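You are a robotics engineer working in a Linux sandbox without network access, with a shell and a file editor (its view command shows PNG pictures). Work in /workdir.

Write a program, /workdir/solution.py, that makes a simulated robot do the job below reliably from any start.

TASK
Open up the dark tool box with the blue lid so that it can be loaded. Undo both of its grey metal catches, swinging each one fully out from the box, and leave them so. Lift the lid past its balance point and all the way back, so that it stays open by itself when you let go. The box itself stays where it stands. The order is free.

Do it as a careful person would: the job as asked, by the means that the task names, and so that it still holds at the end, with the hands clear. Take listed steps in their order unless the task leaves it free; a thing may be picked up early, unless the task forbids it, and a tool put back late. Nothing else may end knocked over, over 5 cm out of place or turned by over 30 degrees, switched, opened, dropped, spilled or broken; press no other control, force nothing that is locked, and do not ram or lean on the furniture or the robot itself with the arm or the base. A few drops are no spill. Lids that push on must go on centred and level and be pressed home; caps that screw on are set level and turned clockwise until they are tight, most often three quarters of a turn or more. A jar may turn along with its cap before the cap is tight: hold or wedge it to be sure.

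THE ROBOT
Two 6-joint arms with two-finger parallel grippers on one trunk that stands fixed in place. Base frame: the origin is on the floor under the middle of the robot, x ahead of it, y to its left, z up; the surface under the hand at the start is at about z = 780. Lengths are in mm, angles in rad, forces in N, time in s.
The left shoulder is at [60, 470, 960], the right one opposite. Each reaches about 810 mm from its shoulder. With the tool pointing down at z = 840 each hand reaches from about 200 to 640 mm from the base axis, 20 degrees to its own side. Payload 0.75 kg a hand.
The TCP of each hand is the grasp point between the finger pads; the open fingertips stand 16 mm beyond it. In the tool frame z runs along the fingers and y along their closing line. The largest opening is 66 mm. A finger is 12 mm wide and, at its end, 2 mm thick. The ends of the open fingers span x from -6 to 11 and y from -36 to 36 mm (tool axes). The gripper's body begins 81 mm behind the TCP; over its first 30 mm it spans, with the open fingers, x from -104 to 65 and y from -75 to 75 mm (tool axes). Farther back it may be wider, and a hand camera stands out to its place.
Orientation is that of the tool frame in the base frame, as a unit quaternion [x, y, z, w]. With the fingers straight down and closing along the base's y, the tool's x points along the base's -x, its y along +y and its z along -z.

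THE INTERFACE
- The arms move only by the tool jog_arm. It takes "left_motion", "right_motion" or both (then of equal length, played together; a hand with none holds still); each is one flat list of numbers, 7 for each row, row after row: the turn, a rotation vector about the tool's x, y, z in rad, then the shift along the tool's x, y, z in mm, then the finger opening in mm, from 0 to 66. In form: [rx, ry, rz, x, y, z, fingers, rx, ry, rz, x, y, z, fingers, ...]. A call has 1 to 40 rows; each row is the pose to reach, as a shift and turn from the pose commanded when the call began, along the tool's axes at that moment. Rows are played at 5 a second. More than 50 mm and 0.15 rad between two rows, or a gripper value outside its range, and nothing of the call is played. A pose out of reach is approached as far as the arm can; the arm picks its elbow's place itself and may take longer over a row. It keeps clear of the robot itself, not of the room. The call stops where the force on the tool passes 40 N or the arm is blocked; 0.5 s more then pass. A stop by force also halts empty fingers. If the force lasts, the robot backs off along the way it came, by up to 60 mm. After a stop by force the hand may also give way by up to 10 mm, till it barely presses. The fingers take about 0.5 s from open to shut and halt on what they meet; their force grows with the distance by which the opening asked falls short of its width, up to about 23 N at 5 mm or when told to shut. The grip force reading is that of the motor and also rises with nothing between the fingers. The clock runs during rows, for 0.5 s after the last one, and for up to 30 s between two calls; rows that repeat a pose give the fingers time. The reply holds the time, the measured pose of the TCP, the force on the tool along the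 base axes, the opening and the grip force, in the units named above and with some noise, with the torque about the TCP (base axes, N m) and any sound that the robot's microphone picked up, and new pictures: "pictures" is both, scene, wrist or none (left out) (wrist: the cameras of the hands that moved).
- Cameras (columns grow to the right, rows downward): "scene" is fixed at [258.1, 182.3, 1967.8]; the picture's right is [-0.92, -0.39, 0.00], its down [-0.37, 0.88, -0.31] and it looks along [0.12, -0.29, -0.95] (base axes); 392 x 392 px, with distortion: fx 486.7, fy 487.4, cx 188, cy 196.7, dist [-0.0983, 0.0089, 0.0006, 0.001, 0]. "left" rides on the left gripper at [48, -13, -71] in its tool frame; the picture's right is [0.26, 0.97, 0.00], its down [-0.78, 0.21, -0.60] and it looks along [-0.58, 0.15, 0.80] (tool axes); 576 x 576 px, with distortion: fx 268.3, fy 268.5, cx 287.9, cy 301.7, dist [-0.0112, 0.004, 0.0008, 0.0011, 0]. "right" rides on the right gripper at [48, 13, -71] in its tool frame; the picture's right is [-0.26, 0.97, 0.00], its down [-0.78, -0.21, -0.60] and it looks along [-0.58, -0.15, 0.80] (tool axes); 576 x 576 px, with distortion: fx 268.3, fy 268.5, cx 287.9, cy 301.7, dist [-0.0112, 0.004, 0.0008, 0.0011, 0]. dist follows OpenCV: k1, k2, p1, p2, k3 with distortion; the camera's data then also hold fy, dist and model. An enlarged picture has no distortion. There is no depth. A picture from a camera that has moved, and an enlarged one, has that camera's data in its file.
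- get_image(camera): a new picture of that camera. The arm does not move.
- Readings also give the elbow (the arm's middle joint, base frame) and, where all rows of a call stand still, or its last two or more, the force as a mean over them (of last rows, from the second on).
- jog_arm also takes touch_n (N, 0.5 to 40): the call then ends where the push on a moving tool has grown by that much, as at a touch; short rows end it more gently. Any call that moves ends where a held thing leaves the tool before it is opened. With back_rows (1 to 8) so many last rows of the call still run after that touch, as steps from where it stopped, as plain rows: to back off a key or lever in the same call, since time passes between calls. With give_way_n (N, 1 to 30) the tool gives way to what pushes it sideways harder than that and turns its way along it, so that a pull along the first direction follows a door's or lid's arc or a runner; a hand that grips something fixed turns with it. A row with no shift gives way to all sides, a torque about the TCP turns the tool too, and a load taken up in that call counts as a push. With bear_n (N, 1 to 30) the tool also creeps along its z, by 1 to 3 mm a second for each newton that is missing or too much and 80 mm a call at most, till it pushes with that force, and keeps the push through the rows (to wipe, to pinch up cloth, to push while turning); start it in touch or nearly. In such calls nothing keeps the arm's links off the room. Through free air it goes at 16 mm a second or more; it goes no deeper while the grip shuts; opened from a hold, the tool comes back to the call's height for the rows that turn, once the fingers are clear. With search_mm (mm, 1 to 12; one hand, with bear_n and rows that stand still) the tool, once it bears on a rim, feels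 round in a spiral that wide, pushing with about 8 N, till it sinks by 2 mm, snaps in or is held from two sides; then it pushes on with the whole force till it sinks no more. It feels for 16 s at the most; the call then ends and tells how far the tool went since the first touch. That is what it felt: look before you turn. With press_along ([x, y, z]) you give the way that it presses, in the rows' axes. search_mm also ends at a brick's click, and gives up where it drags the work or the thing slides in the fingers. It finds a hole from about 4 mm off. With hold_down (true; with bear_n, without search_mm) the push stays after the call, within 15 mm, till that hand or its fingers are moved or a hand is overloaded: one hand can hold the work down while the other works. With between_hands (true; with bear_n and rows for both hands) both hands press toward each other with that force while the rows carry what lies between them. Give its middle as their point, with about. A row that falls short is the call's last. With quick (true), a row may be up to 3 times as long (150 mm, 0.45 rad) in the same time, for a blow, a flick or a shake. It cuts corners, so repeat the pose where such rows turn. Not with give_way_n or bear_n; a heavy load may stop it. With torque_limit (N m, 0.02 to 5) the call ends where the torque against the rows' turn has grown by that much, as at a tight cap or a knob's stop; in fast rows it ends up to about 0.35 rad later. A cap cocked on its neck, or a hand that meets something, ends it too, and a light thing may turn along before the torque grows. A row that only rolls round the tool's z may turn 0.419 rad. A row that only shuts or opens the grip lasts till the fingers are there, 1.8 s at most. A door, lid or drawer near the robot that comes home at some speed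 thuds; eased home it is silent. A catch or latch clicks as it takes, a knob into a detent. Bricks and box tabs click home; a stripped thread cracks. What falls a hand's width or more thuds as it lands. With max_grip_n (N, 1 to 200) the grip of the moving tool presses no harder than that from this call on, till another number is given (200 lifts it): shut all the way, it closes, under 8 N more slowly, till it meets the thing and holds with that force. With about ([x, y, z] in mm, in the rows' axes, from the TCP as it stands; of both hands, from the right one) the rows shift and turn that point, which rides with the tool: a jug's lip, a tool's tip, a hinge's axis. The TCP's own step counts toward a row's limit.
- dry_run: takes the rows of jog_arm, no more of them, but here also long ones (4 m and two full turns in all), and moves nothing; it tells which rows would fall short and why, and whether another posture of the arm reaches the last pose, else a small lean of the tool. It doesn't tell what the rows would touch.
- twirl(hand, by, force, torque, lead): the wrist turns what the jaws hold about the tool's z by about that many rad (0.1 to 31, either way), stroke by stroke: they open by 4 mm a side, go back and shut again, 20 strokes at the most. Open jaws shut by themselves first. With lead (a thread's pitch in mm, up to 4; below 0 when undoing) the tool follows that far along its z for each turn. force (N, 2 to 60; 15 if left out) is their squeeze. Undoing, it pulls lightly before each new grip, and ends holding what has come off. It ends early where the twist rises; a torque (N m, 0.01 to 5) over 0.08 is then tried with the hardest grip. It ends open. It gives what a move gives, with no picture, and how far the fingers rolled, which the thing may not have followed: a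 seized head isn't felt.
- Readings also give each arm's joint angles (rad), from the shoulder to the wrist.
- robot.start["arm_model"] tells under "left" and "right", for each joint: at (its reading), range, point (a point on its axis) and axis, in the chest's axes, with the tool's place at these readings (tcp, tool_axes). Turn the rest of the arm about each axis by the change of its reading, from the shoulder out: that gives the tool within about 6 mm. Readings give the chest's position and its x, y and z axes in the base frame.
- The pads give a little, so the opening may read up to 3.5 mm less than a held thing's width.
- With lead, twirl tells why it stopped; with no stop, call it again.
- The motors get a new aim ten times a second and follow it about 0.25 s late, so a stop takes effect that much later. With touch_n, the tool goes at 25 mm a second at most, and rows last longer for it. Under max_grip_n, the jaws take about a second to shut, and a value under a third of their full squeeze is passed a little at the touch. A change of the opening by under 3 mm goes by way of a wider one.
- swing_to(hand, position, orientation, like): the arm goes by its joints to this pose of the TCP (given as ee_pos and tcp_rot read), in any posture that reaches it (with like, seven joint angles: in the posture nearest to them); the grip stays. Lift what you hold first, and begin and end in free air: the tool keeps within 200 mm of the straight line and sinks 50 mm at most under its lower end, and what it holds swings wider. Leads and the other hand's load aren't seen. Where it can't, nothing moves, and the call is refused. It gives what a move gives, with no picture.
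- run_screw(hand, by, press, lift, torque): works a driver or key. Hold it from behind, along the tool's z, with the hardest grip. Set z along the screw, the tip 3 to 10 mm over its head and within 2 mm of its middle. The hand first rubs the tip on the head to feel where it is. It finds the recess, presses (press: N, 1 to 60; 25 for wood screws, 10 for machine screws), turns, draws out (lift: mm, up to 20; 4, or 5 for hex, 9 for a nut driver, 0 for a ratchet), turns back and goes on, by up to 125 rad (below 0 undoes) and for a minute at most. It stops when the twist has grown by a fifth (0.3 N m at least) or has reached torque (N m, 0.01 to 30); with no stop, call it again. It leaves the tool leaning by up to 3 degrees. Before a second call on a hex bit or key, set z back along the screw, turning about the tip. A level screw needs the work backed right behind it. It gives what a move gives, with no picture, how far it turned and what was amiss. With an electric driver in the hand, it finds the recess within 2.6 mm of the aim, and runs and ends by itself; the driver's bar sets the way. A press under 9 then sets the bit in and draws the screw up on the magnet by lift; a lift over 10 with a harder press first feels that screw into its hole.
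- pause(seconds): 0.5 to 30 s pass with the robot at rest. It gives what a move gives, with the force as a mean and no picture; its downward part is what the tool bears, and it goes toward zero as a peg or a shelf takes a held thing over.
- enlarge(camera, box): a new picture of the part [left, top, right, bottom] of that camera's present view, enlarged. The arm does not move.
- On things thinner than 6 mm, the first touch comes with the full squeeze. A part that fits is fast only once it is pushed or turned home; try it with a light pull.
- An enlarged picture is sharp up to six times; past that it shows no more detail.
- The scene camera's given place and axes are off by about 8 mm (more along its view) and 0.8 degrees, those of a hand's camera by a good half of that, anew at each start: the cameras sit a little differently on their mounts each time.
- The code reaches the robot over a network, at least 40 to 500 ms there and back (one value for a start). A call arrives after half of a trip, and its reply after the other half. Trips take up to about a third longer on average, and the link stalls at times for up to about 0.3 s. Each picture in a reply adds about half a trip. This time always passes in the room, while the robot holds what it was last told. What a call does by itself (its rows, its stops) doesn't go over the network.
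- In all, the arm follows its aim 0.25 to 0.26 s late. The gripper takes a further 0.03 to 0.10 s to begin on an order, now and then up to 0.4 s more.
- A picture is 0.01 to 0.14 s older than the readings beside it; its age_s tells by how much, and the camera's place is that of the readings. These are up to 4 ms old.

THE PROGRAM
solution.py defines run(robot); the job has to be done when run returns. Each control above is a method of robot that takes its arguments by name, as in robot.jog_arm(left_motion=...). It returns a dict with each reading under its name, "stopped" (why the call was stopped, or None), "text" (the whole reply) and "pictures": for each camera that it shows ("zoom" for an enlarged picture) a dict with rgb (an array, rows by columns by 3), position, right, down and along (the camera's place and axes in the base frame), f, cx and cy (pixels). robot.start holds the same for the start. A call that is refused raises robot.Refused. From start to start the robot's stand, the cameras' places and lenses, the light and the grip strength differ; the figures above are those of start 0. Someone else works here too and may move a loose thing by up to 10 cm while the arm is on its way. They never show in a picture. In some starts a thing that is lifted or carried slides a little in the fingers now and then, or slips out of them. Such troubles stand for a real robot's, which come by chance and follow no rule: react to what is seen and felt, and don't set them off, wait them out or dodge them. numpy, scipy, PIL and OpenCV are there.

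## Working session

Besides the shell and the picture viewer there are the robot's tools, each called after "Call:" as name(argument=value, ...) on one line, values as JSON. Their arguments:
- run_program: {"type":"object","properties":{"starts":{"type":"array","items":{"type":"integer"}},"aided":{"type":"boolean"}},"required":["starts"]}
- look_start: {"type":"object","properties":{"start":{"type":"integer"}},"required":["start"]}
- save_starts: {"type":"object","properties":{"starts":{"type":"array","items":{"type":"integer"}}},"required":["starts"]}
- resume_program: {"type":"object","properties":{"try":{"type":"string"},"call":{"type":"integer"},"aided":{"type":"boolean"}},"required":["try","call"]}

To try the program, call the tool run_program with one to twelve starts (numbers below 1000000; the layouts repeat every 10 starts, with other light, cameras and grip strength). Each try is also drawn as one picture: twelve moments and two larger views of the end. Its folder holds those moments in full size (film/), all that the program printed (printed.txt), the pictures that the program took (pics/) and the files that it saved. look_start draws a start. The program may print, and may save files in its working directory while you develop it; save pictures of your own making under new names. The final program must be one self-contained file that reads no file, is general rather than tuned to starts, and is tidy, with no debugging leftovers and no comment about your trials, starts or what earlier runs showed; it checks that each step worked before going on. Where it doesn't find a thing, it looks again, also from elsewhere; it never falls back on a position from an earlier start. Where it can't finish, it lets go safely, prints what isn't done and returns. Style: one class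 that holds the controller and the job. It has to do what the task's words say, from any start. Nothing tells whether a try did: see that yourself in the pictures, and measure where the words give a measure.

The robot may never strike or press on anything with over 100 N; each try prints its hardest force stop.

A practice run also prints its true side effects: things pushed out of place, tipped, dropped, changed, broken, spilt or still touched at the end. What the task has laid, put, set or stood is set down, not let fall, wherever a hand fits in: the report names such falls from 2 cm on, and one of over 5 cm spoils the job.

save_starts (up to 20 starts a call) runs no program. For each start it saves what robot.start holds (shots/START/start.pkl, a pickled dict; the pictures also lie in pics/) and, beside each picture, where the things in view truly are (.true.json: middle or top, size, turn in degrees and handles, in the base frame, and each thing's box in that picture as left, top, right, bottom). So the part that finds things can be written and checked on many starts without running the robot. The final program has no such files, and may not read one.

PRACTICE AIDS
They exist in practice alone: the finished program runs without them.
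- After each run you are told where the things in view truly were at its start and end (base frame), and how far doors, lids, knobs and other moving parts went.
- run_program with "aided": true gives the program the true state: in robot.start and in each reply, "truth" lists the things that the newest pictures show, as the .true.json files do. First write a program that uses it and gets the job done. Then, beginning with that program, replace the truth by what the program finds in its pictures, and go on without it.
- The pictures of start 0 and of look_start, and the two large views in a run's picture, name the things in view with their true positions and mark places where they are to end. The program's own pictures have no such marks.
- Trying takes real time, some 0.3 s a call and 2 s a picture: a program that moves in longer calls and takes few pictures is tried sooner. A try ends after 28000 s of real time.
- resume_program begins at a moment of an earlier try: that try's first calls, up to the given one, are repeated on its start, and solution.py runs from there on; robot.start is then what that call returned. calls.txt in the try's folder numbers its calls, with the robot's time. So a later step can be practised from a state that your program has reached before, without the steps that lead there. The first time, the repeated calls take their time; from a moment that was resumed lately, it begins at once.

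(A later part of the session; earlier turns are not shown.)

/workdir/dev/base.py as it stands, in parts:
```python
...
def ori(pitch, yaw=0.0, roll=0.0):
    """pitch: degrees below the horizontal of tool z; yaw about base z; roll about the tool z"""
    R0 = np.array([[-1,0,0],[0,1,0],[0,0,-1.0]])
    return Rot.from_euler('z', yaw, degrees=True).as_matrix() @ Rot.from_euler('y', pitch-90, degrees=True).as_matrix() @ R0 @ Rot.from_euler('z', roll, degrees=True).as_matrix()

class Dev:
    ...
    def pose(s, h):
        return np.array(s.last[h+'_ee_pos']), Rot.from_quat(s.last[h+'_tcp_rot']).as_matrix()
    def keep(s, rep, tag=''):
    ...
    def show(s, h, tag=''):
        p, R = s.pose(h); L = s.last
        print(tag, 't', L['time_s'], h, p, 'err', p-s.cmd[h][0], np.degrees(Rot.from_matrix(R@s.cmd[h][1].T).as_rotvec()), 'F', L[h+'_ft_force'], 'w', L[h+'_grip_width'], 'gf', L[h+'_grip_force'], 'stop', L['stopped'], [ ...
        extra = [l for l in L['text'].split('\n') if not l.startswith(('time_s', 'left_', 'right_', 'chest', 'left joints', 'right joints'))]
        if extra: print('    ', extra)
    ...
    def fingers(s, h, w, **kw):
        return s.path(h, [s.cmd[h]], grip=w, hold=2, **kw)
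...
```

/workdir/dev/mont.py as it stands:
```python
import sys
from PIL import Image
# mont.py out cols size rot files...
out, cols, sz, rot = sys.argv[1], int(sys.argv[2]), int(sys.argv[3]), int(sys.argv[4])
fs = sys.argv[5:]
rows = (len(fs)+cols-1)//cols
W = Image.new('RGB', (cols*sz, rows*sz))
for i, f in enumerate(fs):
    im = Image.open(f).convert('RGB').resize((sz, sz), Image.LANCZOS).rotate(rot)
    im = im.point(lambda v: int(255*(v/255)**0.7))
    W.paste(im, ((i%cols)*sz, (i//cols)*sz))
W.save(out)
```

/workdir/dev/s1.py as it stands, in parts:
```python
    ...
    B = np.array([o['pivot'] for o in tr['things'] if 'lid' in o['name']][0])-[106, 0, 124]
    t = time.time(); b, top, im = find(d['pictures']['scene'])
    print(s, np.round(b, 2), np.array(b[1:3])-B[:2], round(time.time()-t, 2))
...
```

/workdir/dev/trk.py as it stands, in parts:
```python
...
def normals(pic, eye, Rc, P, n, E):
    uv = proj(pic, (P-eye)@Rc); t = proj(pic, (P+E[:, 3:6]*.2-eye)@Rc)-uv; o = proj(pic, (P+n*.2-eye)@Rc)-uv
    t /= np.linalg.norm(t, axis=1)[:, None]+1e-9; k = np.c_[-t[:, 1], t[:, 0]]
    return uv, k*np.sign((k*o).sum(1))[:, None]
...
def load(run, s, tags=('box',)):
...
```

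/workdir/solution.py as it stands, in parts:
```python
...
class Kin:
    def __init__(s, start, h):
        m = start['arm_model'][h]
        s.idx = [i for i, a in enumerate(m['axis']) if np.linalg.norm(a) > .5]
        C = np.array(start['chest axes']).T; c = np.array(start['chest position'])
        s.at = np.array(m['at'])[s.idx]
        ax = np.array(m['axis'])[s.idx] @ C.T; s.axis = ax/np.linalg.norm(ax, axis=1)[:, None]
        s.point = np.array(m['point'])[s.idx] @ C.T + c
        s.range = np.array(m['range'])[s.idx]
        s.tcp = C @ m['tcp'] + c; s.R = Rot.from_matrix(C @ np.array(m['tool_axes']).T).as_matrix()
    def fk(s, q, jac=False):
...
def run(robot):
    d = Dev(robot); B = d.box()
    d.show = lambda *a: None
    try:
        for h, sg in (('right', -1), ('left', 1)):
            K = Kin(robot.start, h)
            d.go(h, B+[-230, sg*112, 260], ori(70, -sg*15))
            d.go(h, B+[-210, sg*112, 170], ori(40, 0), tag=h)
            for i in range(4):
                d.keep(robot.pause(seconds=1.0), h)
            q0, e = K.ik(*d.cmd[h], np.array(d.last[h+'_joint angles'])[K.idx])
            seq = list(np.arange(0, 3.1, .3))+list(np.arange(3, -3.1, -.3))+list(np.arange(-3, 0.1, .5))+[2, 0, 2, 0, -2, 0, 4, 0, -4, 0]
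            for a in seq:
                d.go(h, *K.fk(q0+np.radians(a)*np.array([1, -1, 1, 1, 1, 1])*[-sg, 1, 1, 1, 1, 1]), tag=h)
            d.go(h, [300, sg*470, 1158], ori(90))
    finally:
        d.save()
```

View /workdir/m.png

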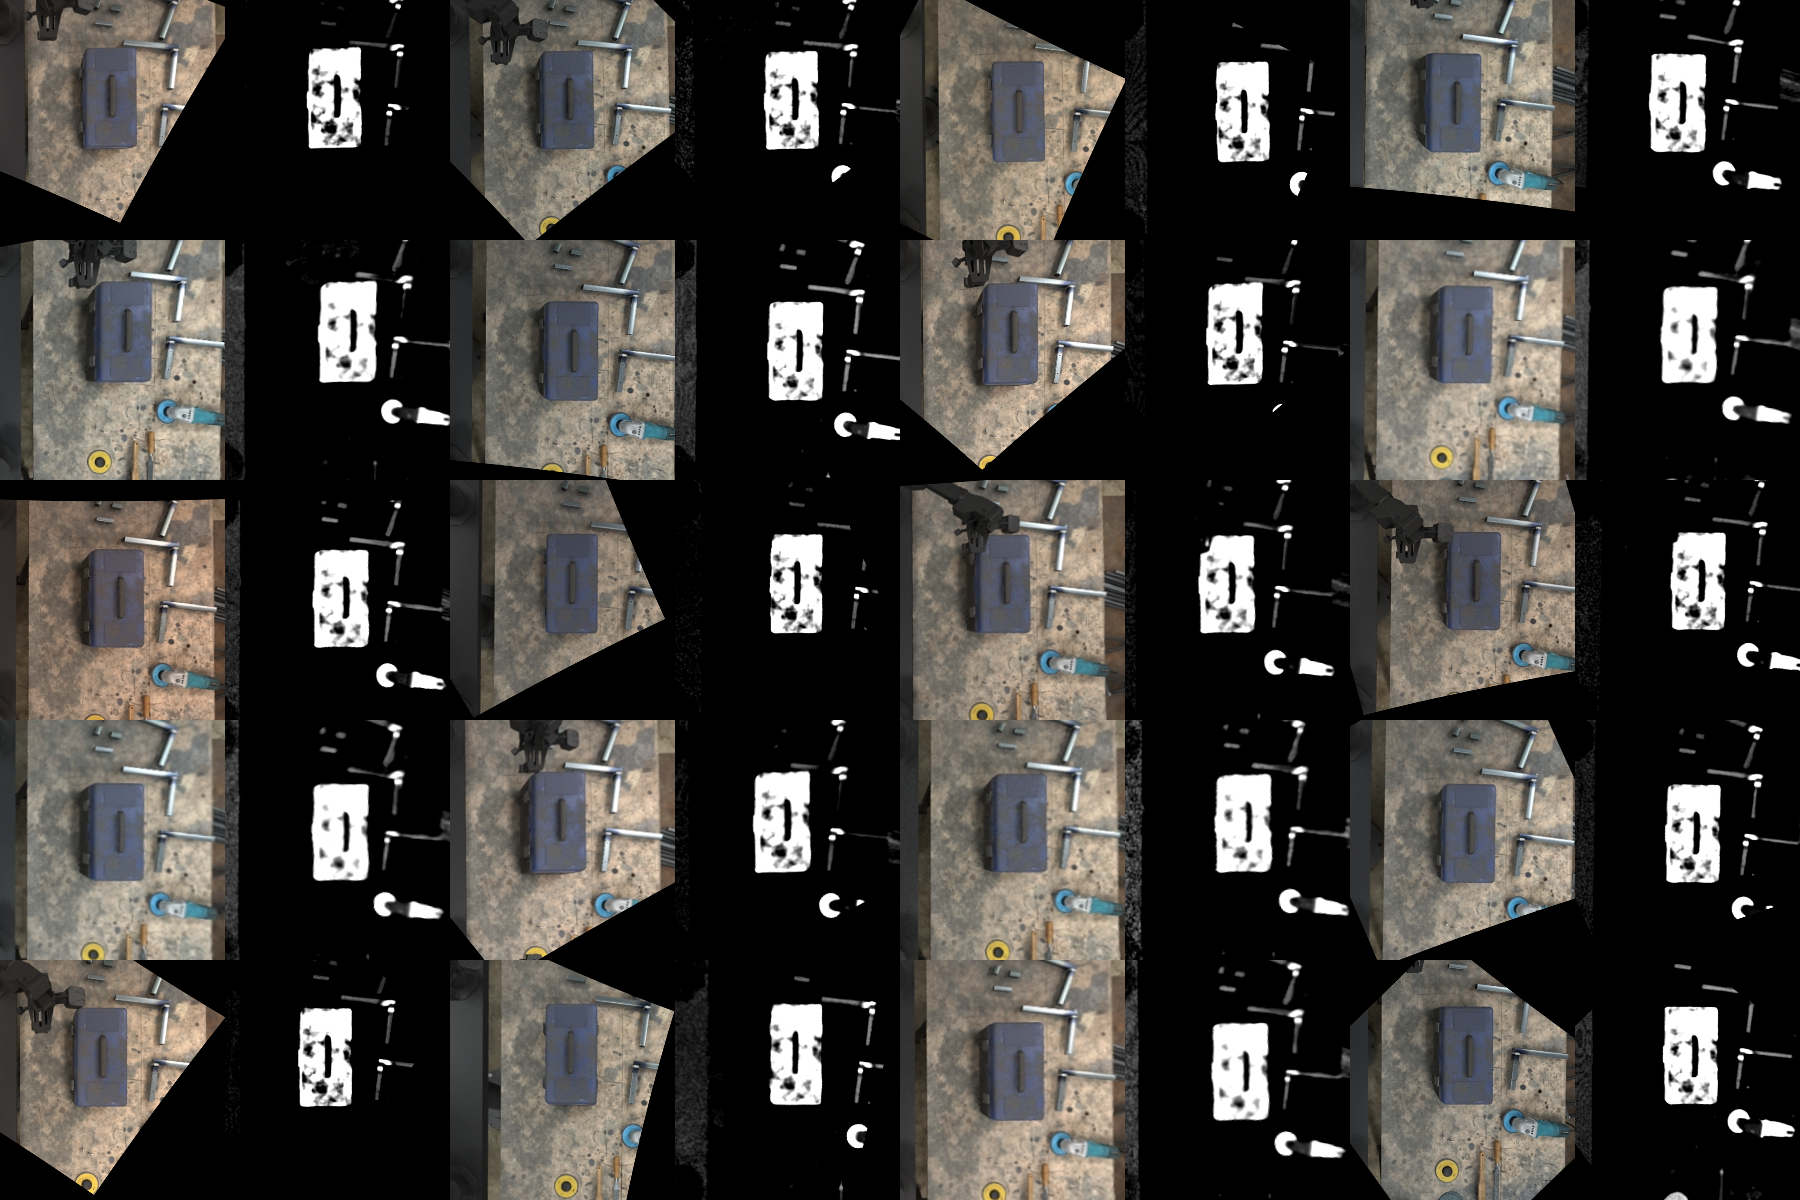

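```bash
cd /workdir/dev; cat > core.py <<'EOF'
from types import SimpleNamespace

import cv2
import numpy as np
from scipy.spatial.transform import Rotation

BENCH_Z = 780.0
SIDE = {"left": 1, "right": -1}
OPEN = 66.0
HINGE = np.array([106.0, 0.0, 124.0])
PIVOT = np.array([-111.0, 0.0, 102.0])
CATCH_Y = 112.0


class Unfinished(Exception):
    pass


def turn(vector):
    return Rotation.from_rotvec(vector).as_matrix()


def frame(position=(0, 0, 0), rotation=np.eye(3)):
    pose = np.eye(4)
    pose[:3, :3], pose[:3, 3] = rotation, position
    return pose


def tool(position, pitch, yaw=0.0, roll=0.0):
    angles = [yaw, pitch + 90, roll + 180]
    return frame(position, Rotation.from_euler("ZYZ", angles, degrees=True).as_matrix() @ np.diag([-1.0, -1.0, 1.0]))


def difference(a, b):
    """Shift and rotation vector that lead from pose a to pose b."""
    return np.r_[b[:3, 3] - a[:3, 3], Rotation.from_matrix(b[:3, :3] @ a[:3, :3].T).as_rotvec()]


def nudged(pose, step):
    return frame(pose[:3, 3] + step[:3], turn(step[3:]) @ pose[:3, :3])


def between(poses, mm, rad):
    """The poses after the first, with enough steps put in between them."""
    path = []
    for a, b in zip(poses, poses[1:]):
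        step = difference(a, b)
        count = int(max(1, np.ceil(np.linalg.norm(step[:3]) / mm), np.ceil(np.linalg.norm(step[3:]) / rad)))
        path += [nudged(a, step * (i + 1) / count) for i in range(count)]
    return path


def unit(vectors):
    return vectors / (np.linalg.norm(vectors, axis=-1, keepdims=True) + 1e-9)


def project(picture, points):
    """Pixels of points given in the camera's axes."""
    depth = np.maximum(points[..., 2], 1.0)
    x, y = points[..., 0] / depth, points[..., 1] / depth
    k1, k2, p1, p2, k3 = picture.get("dist", np.zeros(5))
    r = np.minimum(x * x + y * y, 4.0)
    gain = 1 + r * (k1 + r * (k2 + r * k3))
    u = x * gain + 2 * p1 * x * y + p2 * (r + 2 * x * x)
    v = y * gain + p1 * (r + 2 * y * y) + 2 * p2 * x * y
    return np.stack([picture["f"] * u + picture["cx"], picture.get("fy", picture["f"]) * v + picture["cy"]], -1)


def pixels(picture, camera, points):
    return project(picture, (points - camera[:3, 3]) @ camera[:3, :3])


def sample(image, uv):
    grid = uv.reshape(-1, uv.shape[-2], 2).astype(np.float32)
    values = cv2.remap(image, grid[..., 0], grid[..., 1], cv2.INTER_LINEAR, borderMode=cv2.BORDER_REPLICATE)
    return values.reshape(uv.shape[:-1] + image.shape[2:])


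def channels(picture, blur):
    """Blueness and brightness."""
    image = cv2.GaussianBlur(picture["rgb"].astype(np.float32), (0, 0), blur)
    return np.dstack([image[..., 2] - 0.5 * (image[..., 0] + image[..., 1]), image.mean(2)])


def find_edges(image, uv, across, contrast, reach):
    """Where the strongest rise of the wanted contrast lies across each expected edge point."""
    offsets = np.arange(-reach - 1, reach + 1.01, 0.125)
    line = uv[:, None] + offsets[None, :, None] * across[:, None]
    along = (across[:, ::-1] * [-1, 1])[:, None]
    profile = sum(sample(image, line + shift * along) for shift in range(-2, 3)) / 5
    profile = (profile * contrast[:, None]).sum(2)
    rise = profile[:, 16:] - profile[:, :-16]
    peak = rise.argmax(1)
    found = (rise.max(1) > 4) & (peak > 0) & (peak < rise.shape[1] - 1)
    return uv + across * offsets[8:-8][peak][:, None], found


def robust_step(misses, x, weight, information, scale):
    """One Gauss-Newton step for x under a zero-mean prior; also the information in the measurements."""
    r = misses(x)
    slope = np.array([(misses(x + 1e-4 * e) - r) / 1e-4 for e in np.eye(len(x))]).T
    w = weight / (1 + (r / scale) ** 2) ** 2
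    gained = slope.T @ (w[:, None] * slope)
    return x - np.linalg.solve(gained + information, slope.T @ (w * r) + information @ x), gained


BLUE_IN, BLUE_OUT, DARK_IN, DARK_OUT = (-1, 0), (1, 0), (0, 1), (0, -1)


class ToolBoxOpener:
    def __init__(self, robot):
        self.robot = robot
        self.reading = robot.start
        self.arms = {hand: self.describe_arm(hand) for hand in SIDE}
        self.state = np.zeros(16)
        offsets = np.radians([1.0, 0.7, 0.7, 2.5, 1.5, 2.5])
        self.cov = np.diag(np.r_[np.zeros(4), offsets, offsets] ** 2)
        self.catch_shut = {hand: True for hand in SIDE}

    # ---- arms

    def describe_arm(self, hand):
        start, side = self.robot.start, SIDE[hand]
        model = start["arm_model"][hand]
        used = [i for i, axis in enumerate(model["axis"]) if np.linalg.norm(axis) > 0.5]
        chest = frame(start["chest position"], np.array(start["chest axes"]).T)
        tcp = frame(model["tcp"], Rotation.from_matrix(np.array(model["tool_axes"]).T).as_matrix())
        lens = [[side * 0.256, 0.9667, 0], [-0.7758, side * 0.2054, -0.5967], [-0.5768, side * 0.1527, 0.8025]]
        return SimpleNamespace(
            used=used, at=np.array(model["at"])[used], limits=np.array(model["range"])[used],
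            axes=unit(np.array(model["axis"])[used] @ chest[:3, :3].T),
            points=np.array(model["point"])[used] @ chest[:3, :3].T + chest[:3, 3], tcp=chest @ tcp,
            mount=frame((48, -side * 12.8, -71.1), Rotation.from_matrix(np.array(lens).T).as_matrix()),
            slot=slice(4, 10) if hand == "left" else slice(10, 16),
            command=self.read_pose(hand), grip=OPEN, heading=np.ones(6), trim=np.zeros((2, 6)))

    def read_pose(self, hand):
        return frame(self.reading[hand + "_ee_pos"], Rotation.from_quat(self.reading[hand + "_tcp_rot"]).as_matrix())

    def joints(self, hand):
        return np.array(self.reading[hand + "_joint angles"])[self.arms[hand].used]

    def forward(self, hand, joints):
        """Tool pose and Jacobian in the base frame."""
        arm, link, axes, points = self.arms[hand], np.eye(4), [], []
        for axis, point, rotation in zip(arm.axes, arm.points, turn(arm.axes * (joints - arm.at)[:, None])):
            axes.append(link[:3, :3] @ axis)
            points.append(link[:3, :3] @ point + link[:3, 3])
            link = link @ frame(point - rotation @ point, rotation)
        pose = link @ arm.tcp
        return pose, np.vstack([np.cross(axes, pose[:3, 3] - points).T, np.transpose(axes)])

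    def inverse(self, hand, pose, joints):
        scale = np.array([1, 1, 1, 200, 200, 200])
        for _ in range(40):
            reached, jacobian = self.forward(hand, joints)
            miss, jacobian = difference(reached, pose) * scale, jacobian * scale[:, None]
            if np.linalg.norm(miss) < 0.02:
                break
            step = np.linalg.solve(jacobian.T @ jacobian + 4 * np.eye(6), jacobian.T @ miss)
            joints = np.clip(joints + step * min(1, 0.3 / np.abs(step).max()), *self.arms[hand].limits.T)
        if np.linalg.norm(miss) > 5:
            raise Unfinished(f"the {hand} arm cannot reach far enough")
        return joints

    def box_pose(self):
        return frame(self.state[:3], turn([0, 0, self.state[3]]))

    def hand_pose(self, hand):
        """Where the tool truly is, in the box's frame."""
        pose, _ = self.forward(hand, self.joints(hand) + self.state[self.arms[hand].slot])
        return np.linalg.inv(self.box_pose()) @ pose

    def lag(self, hand, joints, heading):
        """How far the joints come to rest from their command, by weight and friction."""
        pose, jacobian = self.forward(hand, joints)
        wrist = jacobian[2] + np.cross(jacobian[3:].T, -200 * pose[:3, 2])[:, 2]
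        lever = -(jacobian[2] + 2 * wrist) / 3000
        sag = np.array([0, 1.85, 0.83, 0, 0, 0]) * lever
        friction = np.array([0.17, 0.51, 0.19, 0.25, 0.25, 0.25]) + np.array([0, 1.06, 0.83, 0, 0, 0]) * np.abs(lever)
        trim = self.arms[hand].trim
        return np.radians(sag - heading * friction) + trim[0] + heading * trim[1]

    def play(self, hand, commands, **options):
        arm = self.arms[hand]
        commands = between([arm.command] + commands, 48, 0.145)
        for first in range(0, len(commands), 40):
            part, rows = commands[first:first + 40], []
            for command in part:
                step = np.linalg.inv(arm.command) @ command
                rows += [*Rotation.from_matrix(step[:3, :3]).as_rotvec(), *step[:3, 3], arm.grip]
            self.reading = self.robot.jog_arm(**{hand + "_motion": [float(v) for v in rows]}, **options)
            if self.reading["stopped"]:
                arm.command = self.read_pose(hand)
                return False
            arm.command = part[-1]
        return True

    def move(self, hand, *poses, step=25.0, free=True, **options):
        """Lead the tool through poses given in the box's frame."""
        arm = self.arms[hand]
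        offset, start = self.state[arm.slot], self.joints(hand)
        joints, commands, anchor = start, [], start.copy()
        for pose in between([self.hand_pose(hand), *poses], step, step / 250):
            joints = self.inverse(hand, self.box_pose() @ pose, joints + offset) - offset
            moved = np.abs(joints - anchor) > 0.002
            arm.heading[moved], anchor[moved] = np.sign(joints - anchor)[moved], joints[moved]
            commands.append(self.forward(hand, joints - self.lag(hand, joints, arm.heading))[0])
        done = self.play(hand, commands + commands[-1:], **options)
        if done and free:
            miss = np.clip(self.joints(hand) - joints, -0.02, 0.02)
            arm.trim += np.array([0.45 * miss, 0.2 * miss * arm.heading])
        travel = min(1.0, np.abs(joints - start).max())
        self.cov[arm.slot, arm.slot] += np.eye(6) * travel * np.radians(0.15) ** 2
        self.last_aim = joints
        return done

    def settle(self, hand, pose, within=1.5, tries=4):
        for _ in range(tries):
            if np.linalg.norm(difference(self.hand_pose(hand), pose)[:3]) < within:
                return True
            self.move(hand, pose)
        return False

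    def set_grip(self, hand, opening, **options):
        arm = self.arms[hand]
        arm.grip = opening
        self.play(hand, [arm.command] * 3, **options)
        return self.reading[hand + "_grip_width"]

    # ---- seeing

    def picture(self, camera):
        return self.robot.get_image(camera=camera)["pictures"][camera]

    def locate_from_above(self, picture):
        """Match the lid's blue rectangle in a top view made from the scene camera."""
        x, y = np.meshgrid(np.arange(100, 1000, 4.0), np.arange(-650, 650, 4.0))
        camera = frame(picture["position"], np.array([picture["right"], picture["down"], picture["along"]]).T)
        uv = pixels(picture, camera, np.dstack([x, y, np.full_like(x, BENCH_Z + 165)])).astype(np.float32)
        image = channels(picture, 0.8)
        blue = image[..., 0] / (image[..., 1] + 20)
        blue = cv2.remap(np.clip((blue - np.median(blue) - 0.08) / 0.12, 0, 1), uv[..., 0], uv[..., 1], cv2.INTER_LINEAR)
        u, v = np.meshgrid(np.arange(-280, 281, 4.0), np.arange(-280, 281, 4.0))
        matches = []
        for yaw in np.radians(np.arange(-45, 46, 1.5)):
            c, s = np.cos(yaw), np.sin(yaw)
            outside = np.maximum(np.abs(u * c + v * s) - 104, np.abs(v * c - u * s) - 200)
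            pattern = np.where(outside < 0, 1.0, -1.0 * (outside < 40)) / (outside < 0).sum()
            score = cv2.filter2D(blue, -1, pattern.astype(np.float32), borderType=cv2.BORDER_CONSTANT)
            best = score.argmax()
            matches.append((score.flat[best], x.flat[best], y.flat[best], yaw))
        score, box_x, box_y, yaw = max(matches)
        if score < 0.45:
            return False
        self.state[:4] = box_x, box_y, BENCH_Z, yaw
        self.cov[:4], self.cov[:, :4] = 0, 0
        self.cov[:4, :4] = np.diag([20, 20, 3, 0.03]) ** 2
        return True

    @staticmethod
    def finger_outline(opening, side):
        """Corners of a finger's outline as the hand's camera sees it, in the tool's axes."""
        near, far = np.array([8.68, opening / 2, 16]), np.array([-1.07, opening / 2, 16])
        outer = near + [0, 2.2, 0]
        corners = [outer + 28 * np.array([0.206, 0.419, -1]), outer, near, far, far + 40 * np.array([-0.358, 0.098, -1])]
        return np.array(corners) * [1, side, 1]

    def calibrate_camera(self, hand, picture):
        """Find where the camera sits on its hand from the outline of the open fingers."""
        arm, points, ahead = self.arms[hand], [], []
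        for side in (1, -1):
            corners = self.finger_outline(self.reading[hand + "_grip_width"], side)
            for i, low, high, count in ((0, 0, 0.93, 14), (2, 0.2, 0.8, 8), (3, 0.05, 1, 14)):
                edge = corners[i + 1] - corners[i]
                points += [corners[i] + share * edge for share in np.linspace(low, high, count)]
                ahead += [0.1 * side * unit(edge)] * count
        points, ahead = np.array(points), np.array(ahead)

        def view(x):
            uv = pixels(picture, nudged(arm.mount, x), points)
            along = unit(pixels(picture, nudged(arm.mount, x), points + ahead) - uv)
            return uv, along[:, ::-1] * [-1, 1]

        image, (_, across) = channels(picture, 0.8), view(np.zeros(6))
        shifts = np.mgrid[-20:21, -20:21, -20:21].reshape(3, -1).T
        shifts = shifts[np.linalg.norm(shifts, axis=1) < 20]
        uv = pixels(picture, arm.mount, points - shifts[:, None])[None].reshape(-1, len(points), 2)
        light, scores = np.log(image[..., 1] + 8), []
        for part in np.array_split(uv, 2):
            scores += list(np.clip(sample(light, part + 2.5 * across) - sample(light, part - 2.5 * across), -0.5, 0.5).mean(1))
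        x = np.r_[shifts[np.argmax(scores)], 0.0, 0, 0]
        information = np.diag(1 / np.array([6, 6, 6, 0.008, 0.008, 0.008]) ** 2)
        for reach in (5, 4, 3, 3):
            uv, across = view(x)
            edges, found = find_edges(image, uv, across, np.tile(DARK_IN, (len(uv), 1)), reach)
            for _ in range(3):
                x, _ = robust_step(lambda y: ((view(y)[0] - edges) * across).sum(1), x, 4.0 * found, information, reach / 3)
        good = np.mean(found & (np.abs(((view(x)[0] - edges) * across).sum(1)) < 1))
        self.note("mount", hand, x[:3], np.degrees(x[3:]), round(good, 2))
        if good < 0.7:
            return False
        arm.mount = nudged(arm.mount, x)
        return True

    def behind_fingers(self, hand, picture, uv, margin):
        hidden = np.zeros(uv.shape[:-1], bool)
        for side in (1, -1):
            corners = pixels(picture, self.arms[hand].mount, self.finger_outline(self.reading[hand + "_grip_width"], side))
            inside = np.ones_like(hidden)
            for i in (0, 2, 3):
                inside &= (uv - corners[i]) @ (unit(corners[i + 1] - corners[i])[::-1] * [-side, side]) < margin
            hidden |= inside
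        return hidden

    def box_edges(self, eye):
        """Points on the outlines of the shut box as seen from eye, with their directions and outward normals."""
        rows = []

        def add(a, b, count, outward, contrast, weight, depth=0.0, radius=0.0, plate=False):
            a, b = np.array(a, float), np.array(b, float)
            along = unit(b - a)
            normal = unit(np.cross(along, a - eye))
            normal *= np.sign(normal @ outward)
            for share, half in zip(np.linspace(0, 1, count), np.linspace(*np.broadcast_to(depth, 2), count)):
                point = a + share * (b - a) + radius * normal + [half * np.sign(normal[0]), 0, 0]
                crossing = eye + (point - eye) * (-117.6 - eye[0]) / (point[0] - eye[0])
                near_catch = min(abs(abs(crossing[1]) - CATCH_Y), abs(abs(point[1]) - CATCH_Y)) < 25
                if plate or not (near_catch and 90 < crossing[2] < 152):
                    rows.append(np.r_[point, along, normal, contrast, weight])

        up, down = (0, 0, 1), (0, 0, -1)
        add((-104, -180, 123.4), (-104, 180, 123.4), 60, down, BLUE_IN, 1)
        add((0, -175, 161.1), (0, 175, 161.1), 36, up, BLUE_IN, 0.5, 85.5, 17.7)
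        add((-97.9, -80, 0), (-97.9, 80, 0), 18, down, DARK_IN, 0.5)
        for hand, side in SIDE.items():
            out = (0, side, 0)
            add((-97.9, side * 168, 0), (-97.9, side * 176, 0), 2, down, DARK_IN, 0.5)
            add((0, side * 181.6, 8), (0, side * 187, 115), 12, out, DARK_IN, 0.7, (85.7, 91), 12.6)
            add((0, side * 187.4, 128), (0, side * 185.2, 158), 5, out, BLUE_IN, 0.7, (91.4, 90.7), 12.6)
            if side * eye[1] > 230:
                add((-85, side * 200, 123.4), (85, side * 200, 123.4), 12, down, BLUE_IN, 1)
                add((-78, side * 193.8, 0), (78, side * 193.8, 0), 12, down, DARK_IN, 0.5)
            if self.catch_shut[hand]:
                y = side * CATCH_Y
                add((-116.1, y - 17, 149.7), (-116.1, y + 17, 149.7), 14, up, BLUE_OUT, 1.5, 0.5, 1, True)
                add((-116.1, y - 17, 98.9), (-116.1, y + 17, 98.9), 10, down, DARK_OUT, 0.7, 0.5, 1, True)
                for edge in (1, -1):
                    flank = y + edge * 19.2
                    add((-116.1, flank, 147.7), (-116.1, flank, 136.7), 8, (0, edge, 0), BLUE_OUT, 1.5, 0.5, 1, True)
                    if edge * (flank - eye[1]) > 15:
                        add((-116.1, flank, 101), (-116.1, flank, 118), 6, (0, edge, 0), DARK_OUT, 0.5, 0.5, 1, True)
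        rows = np.array(rows)
        return rows[:, :3], rows[:, 3:6], rows[:, 6:9], rows[:, 9:11], rows[:, 11]

    def edges_in_view(self, hand, picture, pose):
        camera = pose @ self.arms[hand].mount
        points, along, normal, contrast, weight = self.box_edges(camera[:3, 3])
        uv = pixels(picture, camera, points)
        across = unit(pixels(picture, camera, points + 0.2 * along) - uv)[:, ::-1] * [-1, 1]
        across *= np.sign(((pixels(picture, camera, points + 0.2 * normal) - uv) * across).sum(1))[:, None]
        seen = ((points - camera[:3, 3]) @ camera[:3, 2] > 30) & (uv > 8).all(1)
        seen &= (uv < np.array(picture["rgb"].shape[1::-1]) - 8).all(1) & ~self.behind_fingers(hand, picture, uv, 5)
        return SimpleNamespace(points=points[seen], uv=uv[seen], across=across[seen], contrast=contrast[seen], weight=weight[seen])

    def search_view(self, hand, picture, pose, prior):
        """Coarse-to-fine random search for the correction of the pose that lays the outlines on the picture."""
        mount, rng = self.arms[hand].mount, np.random.default_rng(0)
        mean, spread, information = np.zeros(6), 1.5 * prior, np.linalg.inv(prior)
        sizes = (24, 18, 14, 10, 8, 6, 5, 4, 3, 2)
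        for size in [s for s in sizes if s < 3 + 1.5 * np.sqrt(np.trace(prior[:3, :3]))]:
            image, edges = channels(picture, size / 2.5), self.edges_in_view(hand, picture, nudged(pose, mean))
            if len(edges.uv) < 30:
                break
            guesses = rng.multivariate_normal(mean, spread, 1200)
            rotations = turn(guesses[:, 3:]) @ pose[:3, :3]
            eyes = pose[:3, 3] + guesses[:, :3] + rotations @ mount[:3, 3]
            uv = project(picture, (edges.points - eyes[:, None]) @ (rotations @ mount[:3, :3]))
            rise = ((sample(image, uv + size * edges.across) - sample(image, uv - size * edges.across)) * edges.contrast).sum(2)
            score = (np.clip(rise / 15, -1, 1) * ~self.behind_fingers(hand, picture, uv, size)) @ edges.weight
            best = guesses[np.argsort(0.3 * ((guesses @ information) * guesses).sum(1) - score)[:60]]
            mean, spread = best.mean(0), 1.3 * np.cov(best.T)
        return mean

    def look(self, hand):
        """Fit the box's outlines to a picture from this hand, and refine the box's place and the joint offsets."""
        arm, picture, pose = self.arms[hand], self.picture(hand), self.hand_pose(hand)
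        _, jacobian = self.forward(hand, self.joints(hand) + self.state[arm.slot])
        to_box = self.box_pose()[:3, :3].T
        slope = np.zeros((6, 16))
        slope[:3, :3], slope[:, 3] = -to_box, [pose[1, 3], -pose[0, 3], 0, 0, 0, -1]
        slope[:, arm.slot] = np.vstack([to_box @ jacobian[:3], to_box @ jacobian[3:]])
        prior = slope @ self.cov @ slope.T + np.diag([0.4, 0.4, 0.4, 0.003, 0.003, 0.003]) ** 2
        information, image = np.linalg.inv(prior), channels(picture, 0.8)
        x = self.search_view(hand, picture, pose, 2 * prior)
        for reach in (6, 4, 3, 3):
            edges = self.edges_in_view(hand, picture, nudged(pose, x))
            if len(edges.uv) < 30:
                return False
            spots, found = find_edges(image, edges.uv, edges.across, edges.contrast, reach)

            def misses(y):
                return ((pixels(picture, nudged(pose, y) @ arm.mount, edges.points) - spots) * edges.across).sum(1)

            for _ in range(3):
                x, gained = robust_step(misses, x, 0.4 * edges.weight ** 2 * found, information, reach / 3)
        agreement = np.average(found & (np.abs(misses(x)) < 1.5), weights=edges.weight)
        self.note("look", hand, x[:3], np.degrees(x[3:]), len(found), round(agreement, 2), round(float(x @ information @ x), 1))
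        self.keep_view(hand, picture, nudged(pose, x))
        if agreement < 0.6:
            return False
        gain = self.cov @ slope.T @ information
        self.state += gain @ x
        self.cov -= gain @ (prior - np.linalg.inv(information + gained)) @ gain.T
        return True
EOF
cat > devx.py <<'EOF'

import pickle, time
np.set_printoptions(precision=1, suppress=True, linewidth=200)
class Spy:
    def __init__(s, robot):
        s.r = robot; s.start = robot.start; s.Refused = robot.Refused; s.log = [('start', {}, robot.start)]; s.truth = {}
        s.grab(robot.start)
    def grab(s, rep):
        for o in rep.get('truth', []):
            if 'tool box' in o['name']: s.truth[o['name']] = o
    def __getattr__(s, name):
        def call(**kw):
            rep = getattr(s.r, name)(**kw); s.log.append((name, kw, rep)); s.grab(rep); return rep
        return call
class Dev(ToolBoxOpener):
    verbose = True
    def __init__(s, robot):
        s.views = []; s.moves = []; s.notes = []
        super().__init__(Spy(robot))
    def note(s, *a):
        s.notes.append((len(s.robot.log)-1, a))
        if s.verbose: print(len(s.robot.log)-1, *a)
    def keep_view(s, hand, picture, pose):
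        s.views.append((len(s.robot.log)-1, hand, pose, s.arms[hand].mount, s.edges_in_view(hand, picture, pose).__dict__))
    def move(s, hand, *poses, **kw):
        q0 = s.joints(hand); trim = s.arms[hand].trim.copy()
        ok = super().move(hand, *poses, **kw)
        d = difference(poses[-1], s.hand_pose(hand))
        qc = s.inverse(hand, s.arms[hand].command, s.joints(hand))
        s.moves.append(dict(n=len(s.robot.log)-1, hand=hand, q0=q0, q=s.joints(hand), aim=s.last_aim, qc=qc, heading=s.arms[hand].heading.copy(), trim=trim, free=kw.get('free', True), ok=ok, d=d, pose=s.hand_pose(hand), box=s.state[:4].copy()))
        s.note('move', hand, poses[-1][:3, 3], 'err', d[:3], np.degrees(d[3:]), 'F', s.reading[hand+'_ft_force'], 'w', s.reading[hand+'_grip_width'], s.reading['stopped'] or '', s.extra())
        return ok
    def extra(s):
        return ' | '.join(l for l in s.reading['text'].split('\n') if l and not l.startswith(('time_s', 'left_', 'right_', 'chest', 'left joints', 'right joints')))[:200]
    def tr(s, cam='scene'):
        s.picture(cam); t = s.robot.truth
        if t: s.note('TRUTH', [t[k]['now'] for k in sorted(t)], t['tool box lid']['pivot'], np.round(t['tool box lid']['axis'], 3)[0], 'est', s.box_pose()[:3] @ np.r_[HINGE, 1])
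    def save(s):
        pickle.dump(dict(log=s.robot.log, views=s.views, moves=s.moves, notes=s.notes), open('log.pkl', 'wb'))
EOF
cat > e5.py <<'EOF'

def run(robot):
    d = Dev(robot)
    try:
        for h in SIDE: d.calibrate_camera(h, robot.start['pictures'][h])
        d.locate_from_above(robot.start['pictures']['scene'])
        h = 'right'; sg = SIDE[h]
        for p in (tool((-240, sg*112, 270), 70, -sg*15), tool((-190, sg*240, 200), 55, -sg*45), tool((-190, sg*112, 180), 50)):
            d.move(h, p); d.look(h)
        d.tr()
        y = sg*112
        p = tool((-150, y, 165), 40); d.move(h, p); d.look(h)
        def grasp(a, pitch, r=41., back=0.):
            c = PIVOT+[0, y, 0]+turn([0, -np.radians(a), 0])@np.array([-5., 0, r])
            T = tool(c, pitch); return T@frame((-4, 0, -11-back))
        d.move(h, grasp(0, 40, back=15)); d.settle(h, grasp(0, 40, back=15)); d.look(h)
        d.move(h, grasp(0, 40), step=5); d.settle(h, grasp(0, 40)); d.look(h)
        d.note('grip', d.set_grip(h, 0, max_grip_n=12), d.reading[h+'_grip_force']); d.tr(h)
        for a in (10, 20, 35, 50, 70, 90):
            d.move(h, grasp(a, 40-a*.25), step=3, free=False); d.tr(h)
        d.set_grip(h, 66); d.tr(h)
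        d.move(h, tool((-220, y, 180), 50)); d.tr(h); d.tr()
    finally:
        d.save()
EOF
cat core.py devx.py e5.py > ../solution.py; python3 - <<'EOF'
import sys,pickle,time; sys.path.insert(0,'/workdir')
from solution import *
from base import ori
print(np.abs(tool((0,0,0),40,20,30)[:3,:3]-ori(40,20,30)).max()); print(tool((0,0,0),90)[:3,:3])
class R:
    Refused=Exception
FM,FX=pickle.load(open('fingers.pkl','rb'))
for s in range(20):
    R.start=pickle.load(open(f'../shots/{s}/start.pkl','rb'))
    d=Dev(R)
    for h in SIDE:
        t=time.time(); d.calibrate_camera(h,R.start['pictures'][h]); print('    ',FX[s,h][:3],round(time.time()-t,2))
EOF
```

```text
3.3306690738754696e-16
[[-1. -0.  0.]
 [-0.  1.  0.]
 [-0. -0. -1.]]
0 mount left [ 6.72 -2.82 -8.33] [-0.34 -0.17  0.05] 1.0
     [ 6.75 -2.46 -8.21] 0.61
0 mount right [-4.55  0.93  2.72] [-0.02 -0.01  0.06] 0.76
     [-4.62  0.89  2.99] 0.36
0 mount left [-4.01  4.72  4.95] [-0.19 -0.26 -0.31] 0.97
     [-4.    4.87  5.15] 0.34
0 mount right [-0.24 -1.37  6.51] [-0.42 -0.07  0.07] 0.76
     [-0.44 -1.3   6.64] 0.33
0 mount left [  4.13  -1.83 -10.14] [-0.17  0.07 -0.41] 1.0
     [  4.09  -1.8  -10.07] 0.33
0 mount right [-7.96 -4.44  8.87] [-0.02  0.09  0.19] 1.0
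     [-7.96 -4.43  9.23] 0.33
0 mount left [-0.69 -4.06 -0.99] [-0.16 -0.56 -0.41] 0.99
     [-0.79 -3.83 -1.  ] 0.56
0 mount right [-0.3  -2.76  0.71] [ 0.   -0.65  0.52] 0.99
     [-0.19 -3.01  0.96] 0.34
0 mount left [-0.21 -1.74 -6.59] [-0.08  0.6  -0.02] 1.0
     [-0.21 -1.74 -6.33] 0.34
0 mount right [ 4.66  5.69 -2.15] [ 0.1  -0.66 -0.19] 0.76
     [ 4.31  5.55 -2.3 ] 0.33
0 mount left [-4.55 -0.18  3.62] [-0.76 -0.19 -0.41] 0.97
     [-4.62  0.09  3.64] 0.34
0 mount right [ 3.16 -6.5   1.83] [ 0.2  -0.    0.32] 0.97
     [ 3.13 -6.54  1.96] 0.46
0 mount left [ 1.82 -3.74 -0.58] [-0.2  -0.32 -0.27] 0.97
     [ 1.51 -3.94 -0.56] 0.31
0 mount right [ 3.45 -3.3  -0.67] [-0.38 -0.13  0.25] 0.99
     [ 3.17 -3.36 -0.7 ] 0.28
0 mount left [ 6.46 -2.17 -3.29] [ 0.01  0.41 -0.28] 0.99
     [ 6.28 -2.19 -3.16] 0.27
0 mount right [ 0.69 -2.2   1.44] [-0.18 -0.45  0.39] 0.9
     [ 0.51 -2.16  1.47] 0.28
0 mount left [-0.33 -1.84 -0.91] [-0.53  0.09  0.07] 1.0
     [-0.4  -1.64 -0.84] 0.28
0 mount right [-1.08  0.38 -1.63] [ 0.08  0.12 -0.44] 0.94
     [-1.2   0.39 -1.44] 0.32
0 mount left [ 4.69  0.65 -6.87] [ 0.13  0.08 -0.06] 0.99
     [ 4.52  0.8  -6.83] 0.43
0 mount right [-0.68 -0.56 -2.24] [0.16 0.27 0.24] 1.0
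     [-0.81 -0.44 -2.08] 0.27
0 mount left [ 2.75 -2.82 -8.12] [ 0.45 -0.19 -0.3 ] 1.0
     [ 2.63 -3.04 -7.9 ] 0.31
0 mount right [-0.11  0.68 -6.58] [-0.29  0.09  0.44] 0.74
     [-0.08  0.04 -6.28] 0.32
0 mount left [ 0.54  0.92 -5.33] [-0.3  -0.02  0.24] 0.99
     [ 0.4   0.88 -5.2 ] 0.32
0 mount right [ 2.19  1.03 -0.81] [-0.06  0.44  0.47] 0.72
     [ 2.14  0.76 -0.72] 0.32
0 mount left [ 0.46  3.73 -6.36] [ 0.2   0.49 -0.07] 1.0
     [ 0.42  3.79 -6.09] 0.38
0 mount right [ 1.68 -0.18  2.8 ] [-0.11 -0.07  0.52] 0.94
     [ 1.64 -0.31  2.87] 0.32
0 mount left [ 2.02 -3.17 -3.82] [-0.7  -0.1   0.05] 0.99
     [ 1.7  -3.2  -3.82] 0.27
0 mount right [-2.19 -3.86  0.28] [ 0.15 -0.3   0.11] 0.89
     [-2.42 -3.66  0.24] 0.25
0 mount left [1.32 9.2  1.19] [-0.16  0.64 -0.21] 1.0
     [1.2  9.37 1.19] 0.28
0 mount right [ 2.    0.51 -1.46] [ 0.2   0.09 -0.19] 0.96
     [ 2.02  0.46 -1.37] 0.27
0 mount left [-3.36 -2.8  -3.41] [-0.19 -0.04  0.14] 1.0
     [-3.41 -2.95 -3.21] 0.32
0 mount right [-1.26 -3.2  -2.42] [-0.05  0.26  0.26] 1.0
     [-1.35 -3.14 -2.09] 0.36
0 mount left [ 3.21  5.44 -2.49] [ 0.13 -0.43 -0.22] 1.0
     [ 2.95  5.38 -2.29] 0.34
0 mount right [1.79 2.29 0.06] [-0.13  0.53  0.03] 0.99
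     [1.89 2.26 0.18] 0.33
0 mount left [-3.69  3.76  5.68] [-0.28 -0.36 -0.12] 0.99
     [-3.89  3.91  5.62] 0.32
0 mount right [-2.53  0.68 -1.99] [0.53 0.02 0.01] 0.83
     [-2.69  0.58 -2.12] 0.3
0 mount left [-3.11 -2.65  3.17] [-0.06 -0.23  0.25] 1.0
     [-3.1  -2.48  3.33] 0.33
0 mount right [-0.72  1.81 -0.78] [ 0.23 -0.19  0.03] 0.99
     [-0.87  1.7  -0.8 ] 0.32
0 mount left [-9.45  0.87 14.78] [ 0.17 -0.09 -0.22] 1.0
     [-9.49  0.78 15.06] 0.67
0 mount right [ 1.41  1.48 -1.19] [ 0.27 -0.09 -0.1 ] 0.99
     [ 1.29  1.35 -0.94] 0.41
```

Call:
run_program(starts=[1], aided=true)

```text
start 1: the program crashed; ended at 10 s after 7 calls; force stops 0; side effects: none; picture: runs/006_start1/film.png
truly, at the start (base frame, mm): left tool box catch middle [466.0, 12.0, 901.0], turned to 0.0 degrees (shut 0.0, open 90.0); right tool box catch middle [466.0, -212.0, 901.0], turned to 0.0 degrees (shut 0.0, open 90.0); tool box lid middle [578.0, -100.0, 947.0], turned to -0.0 degrees (shut 0.0, open 105.0); socket switch middle [324.0, 695.0, 834.0], turned to 10.0 degrees (shut -10.0, open 10.0); grinder plug middle [325.0, 780.0, 842.0], turned 90.0 degrees; fine grinding disc middle [548.0, 470.0, 789.0], turned 120.0 degrees
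truly, at the end (base frame, mm): left tool box catch middle [466.0, 12.0, 901.0], turned to 0.0 degrees (shut 0.0, open 90.0); right tool box catch middle [466.0, -212.0, 901.0], turned to 0.0 degrees (shut 0.0, open 90.0); tool box lid middle [578.0, -100.0, 947.0], turned to -0.0 degrees (shut 0.0, open 105.0); tool box middle [580.0, -100.0, 841.0], turned -90.0 degrees; spigot tube middle [590.0, -485.0, 790.0], turned -173.0 degrees; socket switch middle [324.0, 695.0, 834.0], turned to 10.0 degrees (shut -10.0, open 10.0); tube offcut middle [560.0, -570.0, 792.0], turned 110.0 degrees; grinder plug middle [325.0, 780.0, 842.0], turned 90.0 degrees; fine grinding disc middle [548.0, 470.0, 789.0], turned 120.0 degrees
truly, parts that move: left tool box catch turns from 0 (shut) to 90 (open) degrees: 0 at the start, 0 to 0 on the way, 0 at the end; right tool box catch turns from 0 (shut) to 90 (open) degrees: 0 at the start, 0 to 0 on the way, 0 at the end; tool box lid turns from 0 (shut) to 105 (open) degrees: -0 at the start, -0 to -0 on the way, -0 at the end; socket switch turns from -10 (shut) to 10 (open) degrees: 10 at the start, 10 to 10 on the way, 10 at the end
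0 mount left [-4.   4.7  5. ] [-0.2 -0.3 -0.3] 0.97
0 mount right [-0.2 -1.4  6.5] [-0.4 -0.1  0.1] 0.76
1 move right [-240. -112.  270.] err [-1.  -1.5  3. ] [ 0.3 -0.1  0.1] F [9.5, 12.2, 5.2] w 65.9  
2 look right [-15.3  12.6   1.8] [-0.7 -0.8  1.8] 156 0.94 1.5
3 move right [-190. -240.  200.] err [0.1 0.3 1.8] [ 0.7 -0.1 -0.2] F [-0.5, 1.4, 8.5] w 65.9  
4 look right [-1.1 -1.7 -1.9] [-0.4 -0.   0.2] 139 0.82 1.4
5 move right [-190. -112.  180.] err [-0.2  1.8  1.9] [ 0.3 -0.6  0.2] F [-7.0, -11.7, -0.7] w 65.9  
6 look right [ 0.1 -0.6  0.2] [-0.1 -0.1  0.1] 125 0.91 0.3
Traceback (most recent call last):
  File "solution.py", line 464, in run
    d.tr()
    ~~~~^^
  File "solution.py", line 452, in tr
    if t: s.note('TRUTH', [t[k]['now'] for k in sorted(t)], t['tool box lid']['pivot'], np.round(t['tool box lid']['axis'], 3)[0], 'est', s.box_pose()[:3] @ np.r_[HINGE, 1])
                           ~~~~^^^^^^^
KeyError: 'now'
```

```bash
cd /workdir/dev; sed -i "s/if 'tool box' in o\['name'\]: s.truth/if 'tool box ' in o['name']: s.truth/" devx.py; sed -i 's/shifts = shifts\[np.linalg.norm(shifts, axis=1) < 20\]/shifts = shifts[np.linalg.norm(shifts, axis=1) < 23]/' core.py; cat core.py devx.py e5.py > ../solution.py
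```

```text
(no output)
```

Call:
run_program(starts=[1], aided=true)

```text
start 1: the program ran to its end; ended at 37 s after 35 calls; force stops 0; side effects: none; picture: runs/007_start1/film.png
truly, at the start (base frame, mm): left tool box catch middle [466.0, 12.0, 901.0], turned to 0.0 degrees (shut 0.0, open 90.0); right tool box catch middle [466.0, -212.0, 901.0], turned to 0.0 degrees (shut 0.0, open 90.0); tool box lid middle [578.0, -100.0, 947.0], turned to -0.0 degrees (shut 0.0, open 105.0); socket switch middle [324.0, 695.0, 834.0], turned to 10.0 degrees (shut -10.0, open 10.0); grinder plug middle [325.0, 780.0, 842.0], turned 90.0 degrees; fine grinding disc middle [548.0, 470.0, 789.0], turned 120.0 degrees
truly, at the end (base frame, mm): left tool box catch middle [466.0, 12.0, 901.0], turned to 0.0 degrees (shut 0.0, open 90.0); right tool box catch middle [450.0, -212.0, 879.0], turned to 90.0 degrees (shut 0.0, open 90.0); tool box lid middle [578.0, -100.0, 947.0], turned to -0.0 degrees (shut 0.0, open 105.0); tool box middle [580.0, -100.0, 841.0], turned -90.0 degrees; socket switch middle [324.0, 695.0, 834.0], turned to 10.0 degrees (shut -10.0, open 10.0); spigot tube middle [590.0, -485.0, 790.0], turned -173.0 degrees; grinder plug middle [325.0, 780.0, 842.0], turned 90.0 degrees; tube offcut middle [560.0, -570.0, 792.0], turned 110.0 degrees; fine grinding disc middle [548.0, 470.0, 789.0], turned 120.0 degrees
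truly, parts that move: left tool box catch turns from 0 (shut) to 90 (open) degrees: 0 at the start, 0 to 0 on the way, 0 at the end; right tool box catch turns from 0 (shut) to 90 (open) degrees: 0 at the start, 0 to 90 on the way, 90 at the end; tool box lid turns from 0 (shut) to 105 (open) degrees: -0 at the start, -0 to -0 on the way, -0 at the end; socket switch turns from -10 (shut) to 10 (open) degrees: 10 at the start, 10 to 10 on the way, 10 at the end
] F [-7.0, -11.6, -0.7] w 65.9  
6 look right [ 0.2 -0.4 -0.7] [-0.3  0.   0.1] 125 0.93 0.6
7 TRUTH [0.0, 0.0, -0.0] [686.0, -100.0, 904.0] 0.0 est [686.8 -99.8 904.7]
8 move right [-150. -112.  165.] err [0.  1.9 0.7] [0.2 0.2 0.1] F [-0.7, 1.7, 7.0] w 65.9  
9 look right [-0.4 -0.1  0.3] [-0.  -0.   0.2] 102 0.75 0.6
10 move right [-133.3 -112.   162.8] err [1.8 1.7 1.8] [ 0.1 -0.4  0.2] F [-9.7, -8.2, 2.8] w 65.9  
11 move right [-133.3 -112.   162.8] err [ 1.3  0.  -0.5] [ 0.3  0.1 -0.1] F [8.6, 12.5, -3.5] w 65.9  
12 look right [ 0.  -0.1 -0.1] [ 0.  -0.   0.1] 99 0.74 0.3
13 move right [-121.9 -112.   153.1] err [-1.2  1.3  1. ] [ 0.2 -0.1 -0.1] F [-10.1, -9.3, 2.2] w 65.9  
14 move right [-121.9 -112.   153.1] err [0.1 0.9 1.3] [ 0.4 -0.3 -0.2] F [-8.3, -5.2, 4.1] w 65.9  
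15 move right [-121.9 -112.   153.1] err [0.7 0.1 0.7] [ 0.2 -0.   0. ] F [-8.3, -6.3, 3.5] w 65.9  
16 look right [ 0.2  0.3 -0.4] [-0.  -0.1  0.1] 91 0.76 1.3
17 grip 40.0 11.0
18 TRUTH [0.0, -0.0, -0.0] [686.0, -100.0, 904.0] 0.0 est [ 687.4 -100.6  904.8]
19 move right [-129.3 -112.   151.4] err [-0.5  1.3  0.4] [ 0.3 -0.  -0.2] F [13.3, 11.8, -4.3] w 40.0  
20 TRUTH [0.0, 13.3, -0.0] [686.0, -100.0, 904.0] 0.0 est [ 687.4 -100.6  904.8]
21 move right [-136.4 -112.   148.4] err [-0.1  1.   1.2] [ 0.4 -0.1  0.1] F [12.5, 10.5, -5.3] w 40.0  
22 TRUTH [0.0, 22.0, -0.0] [686.0, -100.0, 904.0] 0.0 est [ 687.4 -100.6  904.8]
23 move right [-145.9 -112.   141.8] err [-0.2  0.7  1.5] [ 0.3 -0.3 -0.1] F [4.9, 1.3, 6.2] w 40.0  
24 TRUTH [0.0, 37.1, -0.0] [686.0, -100.0, 904.0] 0.0 est [ 687.4 -100.6  904.8]
25 move right [-153.5 -112.   133.2] err [-0.4  0.3  0.2] [ 0.  -0.4  0. ] F [4.7, 6.8, 3.7] w 40.0  
26 TRUTH [0.0, 52.8, -0.0] [686.0, -100.0, 904.0] 0.0 est [ 687.4 -100.6  904.8]
27 move right [-159.9 -112.   119.2] err [-0.4  0.3  1.4] [ 0.  -0.1  0.4] F [1.9, 2.0, 8.4] w 40.0  
28 TRUTH [0.0, 70.9, -0.0] [686.0, -100.0, 904.0] 0.0 est [ 687.4 -100.6  904.8]
29 move right [-161.3 -112.   104.1] err [-0.4  0.9  2.2] [ 0.1 -0.2  0.3] F [0.9, 1.2, 8.1] w 40.0  
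30 TRUTH [0.0, 90.0, -0.0] [686.0, -100.0, 904.0] 0.0 est [ 687.4 -100.6  904.8]
32 TRUTH [0.0, 90.0, -0.0] [686.0, -100.0, 904.0] 0.0 est [ 687.4 -100.6  904.8]
33 move right [-220. -112.  180.] err [-0.7 -2.2 -0.8] [-0.6 -0.   0.1] F [0.7, 1.8, -9.8] w 65.9  
34 TRUTH [0.0, 90.0, -0.0] [686.0, -100.0, 904.0] 0.0 est [ 687.4 -100.6  904.8]
35 TRUTH [0.0, 90.0, -0.0] [686.0, -100.0, 904.0] 0.0 est [ 687.4 -100.6  904.8]
```

```bash
cd /workdir; ls runs/007_start1/pics | grep png | tr '\n' ' '; python3 dev/mont.py m.png 4 450 180 runs/007_start1/pics/{002,004,006,012,016,018,024,028,030,032,034}_right.png runs/007_start1/pics/035_scene.png
```

```text
000_left.png 000_right.png 000_scene.png 002_right.png 005_right.png 007_right.png 008_scene.png 010_right.png 013_right.png 018_right.png 020_right.png 023_right.png 025_right.png 027_right.png 030_right.png 032_right.png 034_right.png 037_right.png 039_right.png 040_scene.png Traceback (most recent call last):
  File "/workdir/dev/mont.py", line 9, in <module>
    im = Image.open(f).convert('RGB').resize((sz, sz), Image.LANCZOS).rotate(rot)
         ~~~~~~~~~~^^^
    fp = builtins.open(filename, "rb")
FileNotFoundError: [Errno 2] No such file or directory: 'runs/007_start1/pics/004_right.png'
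```

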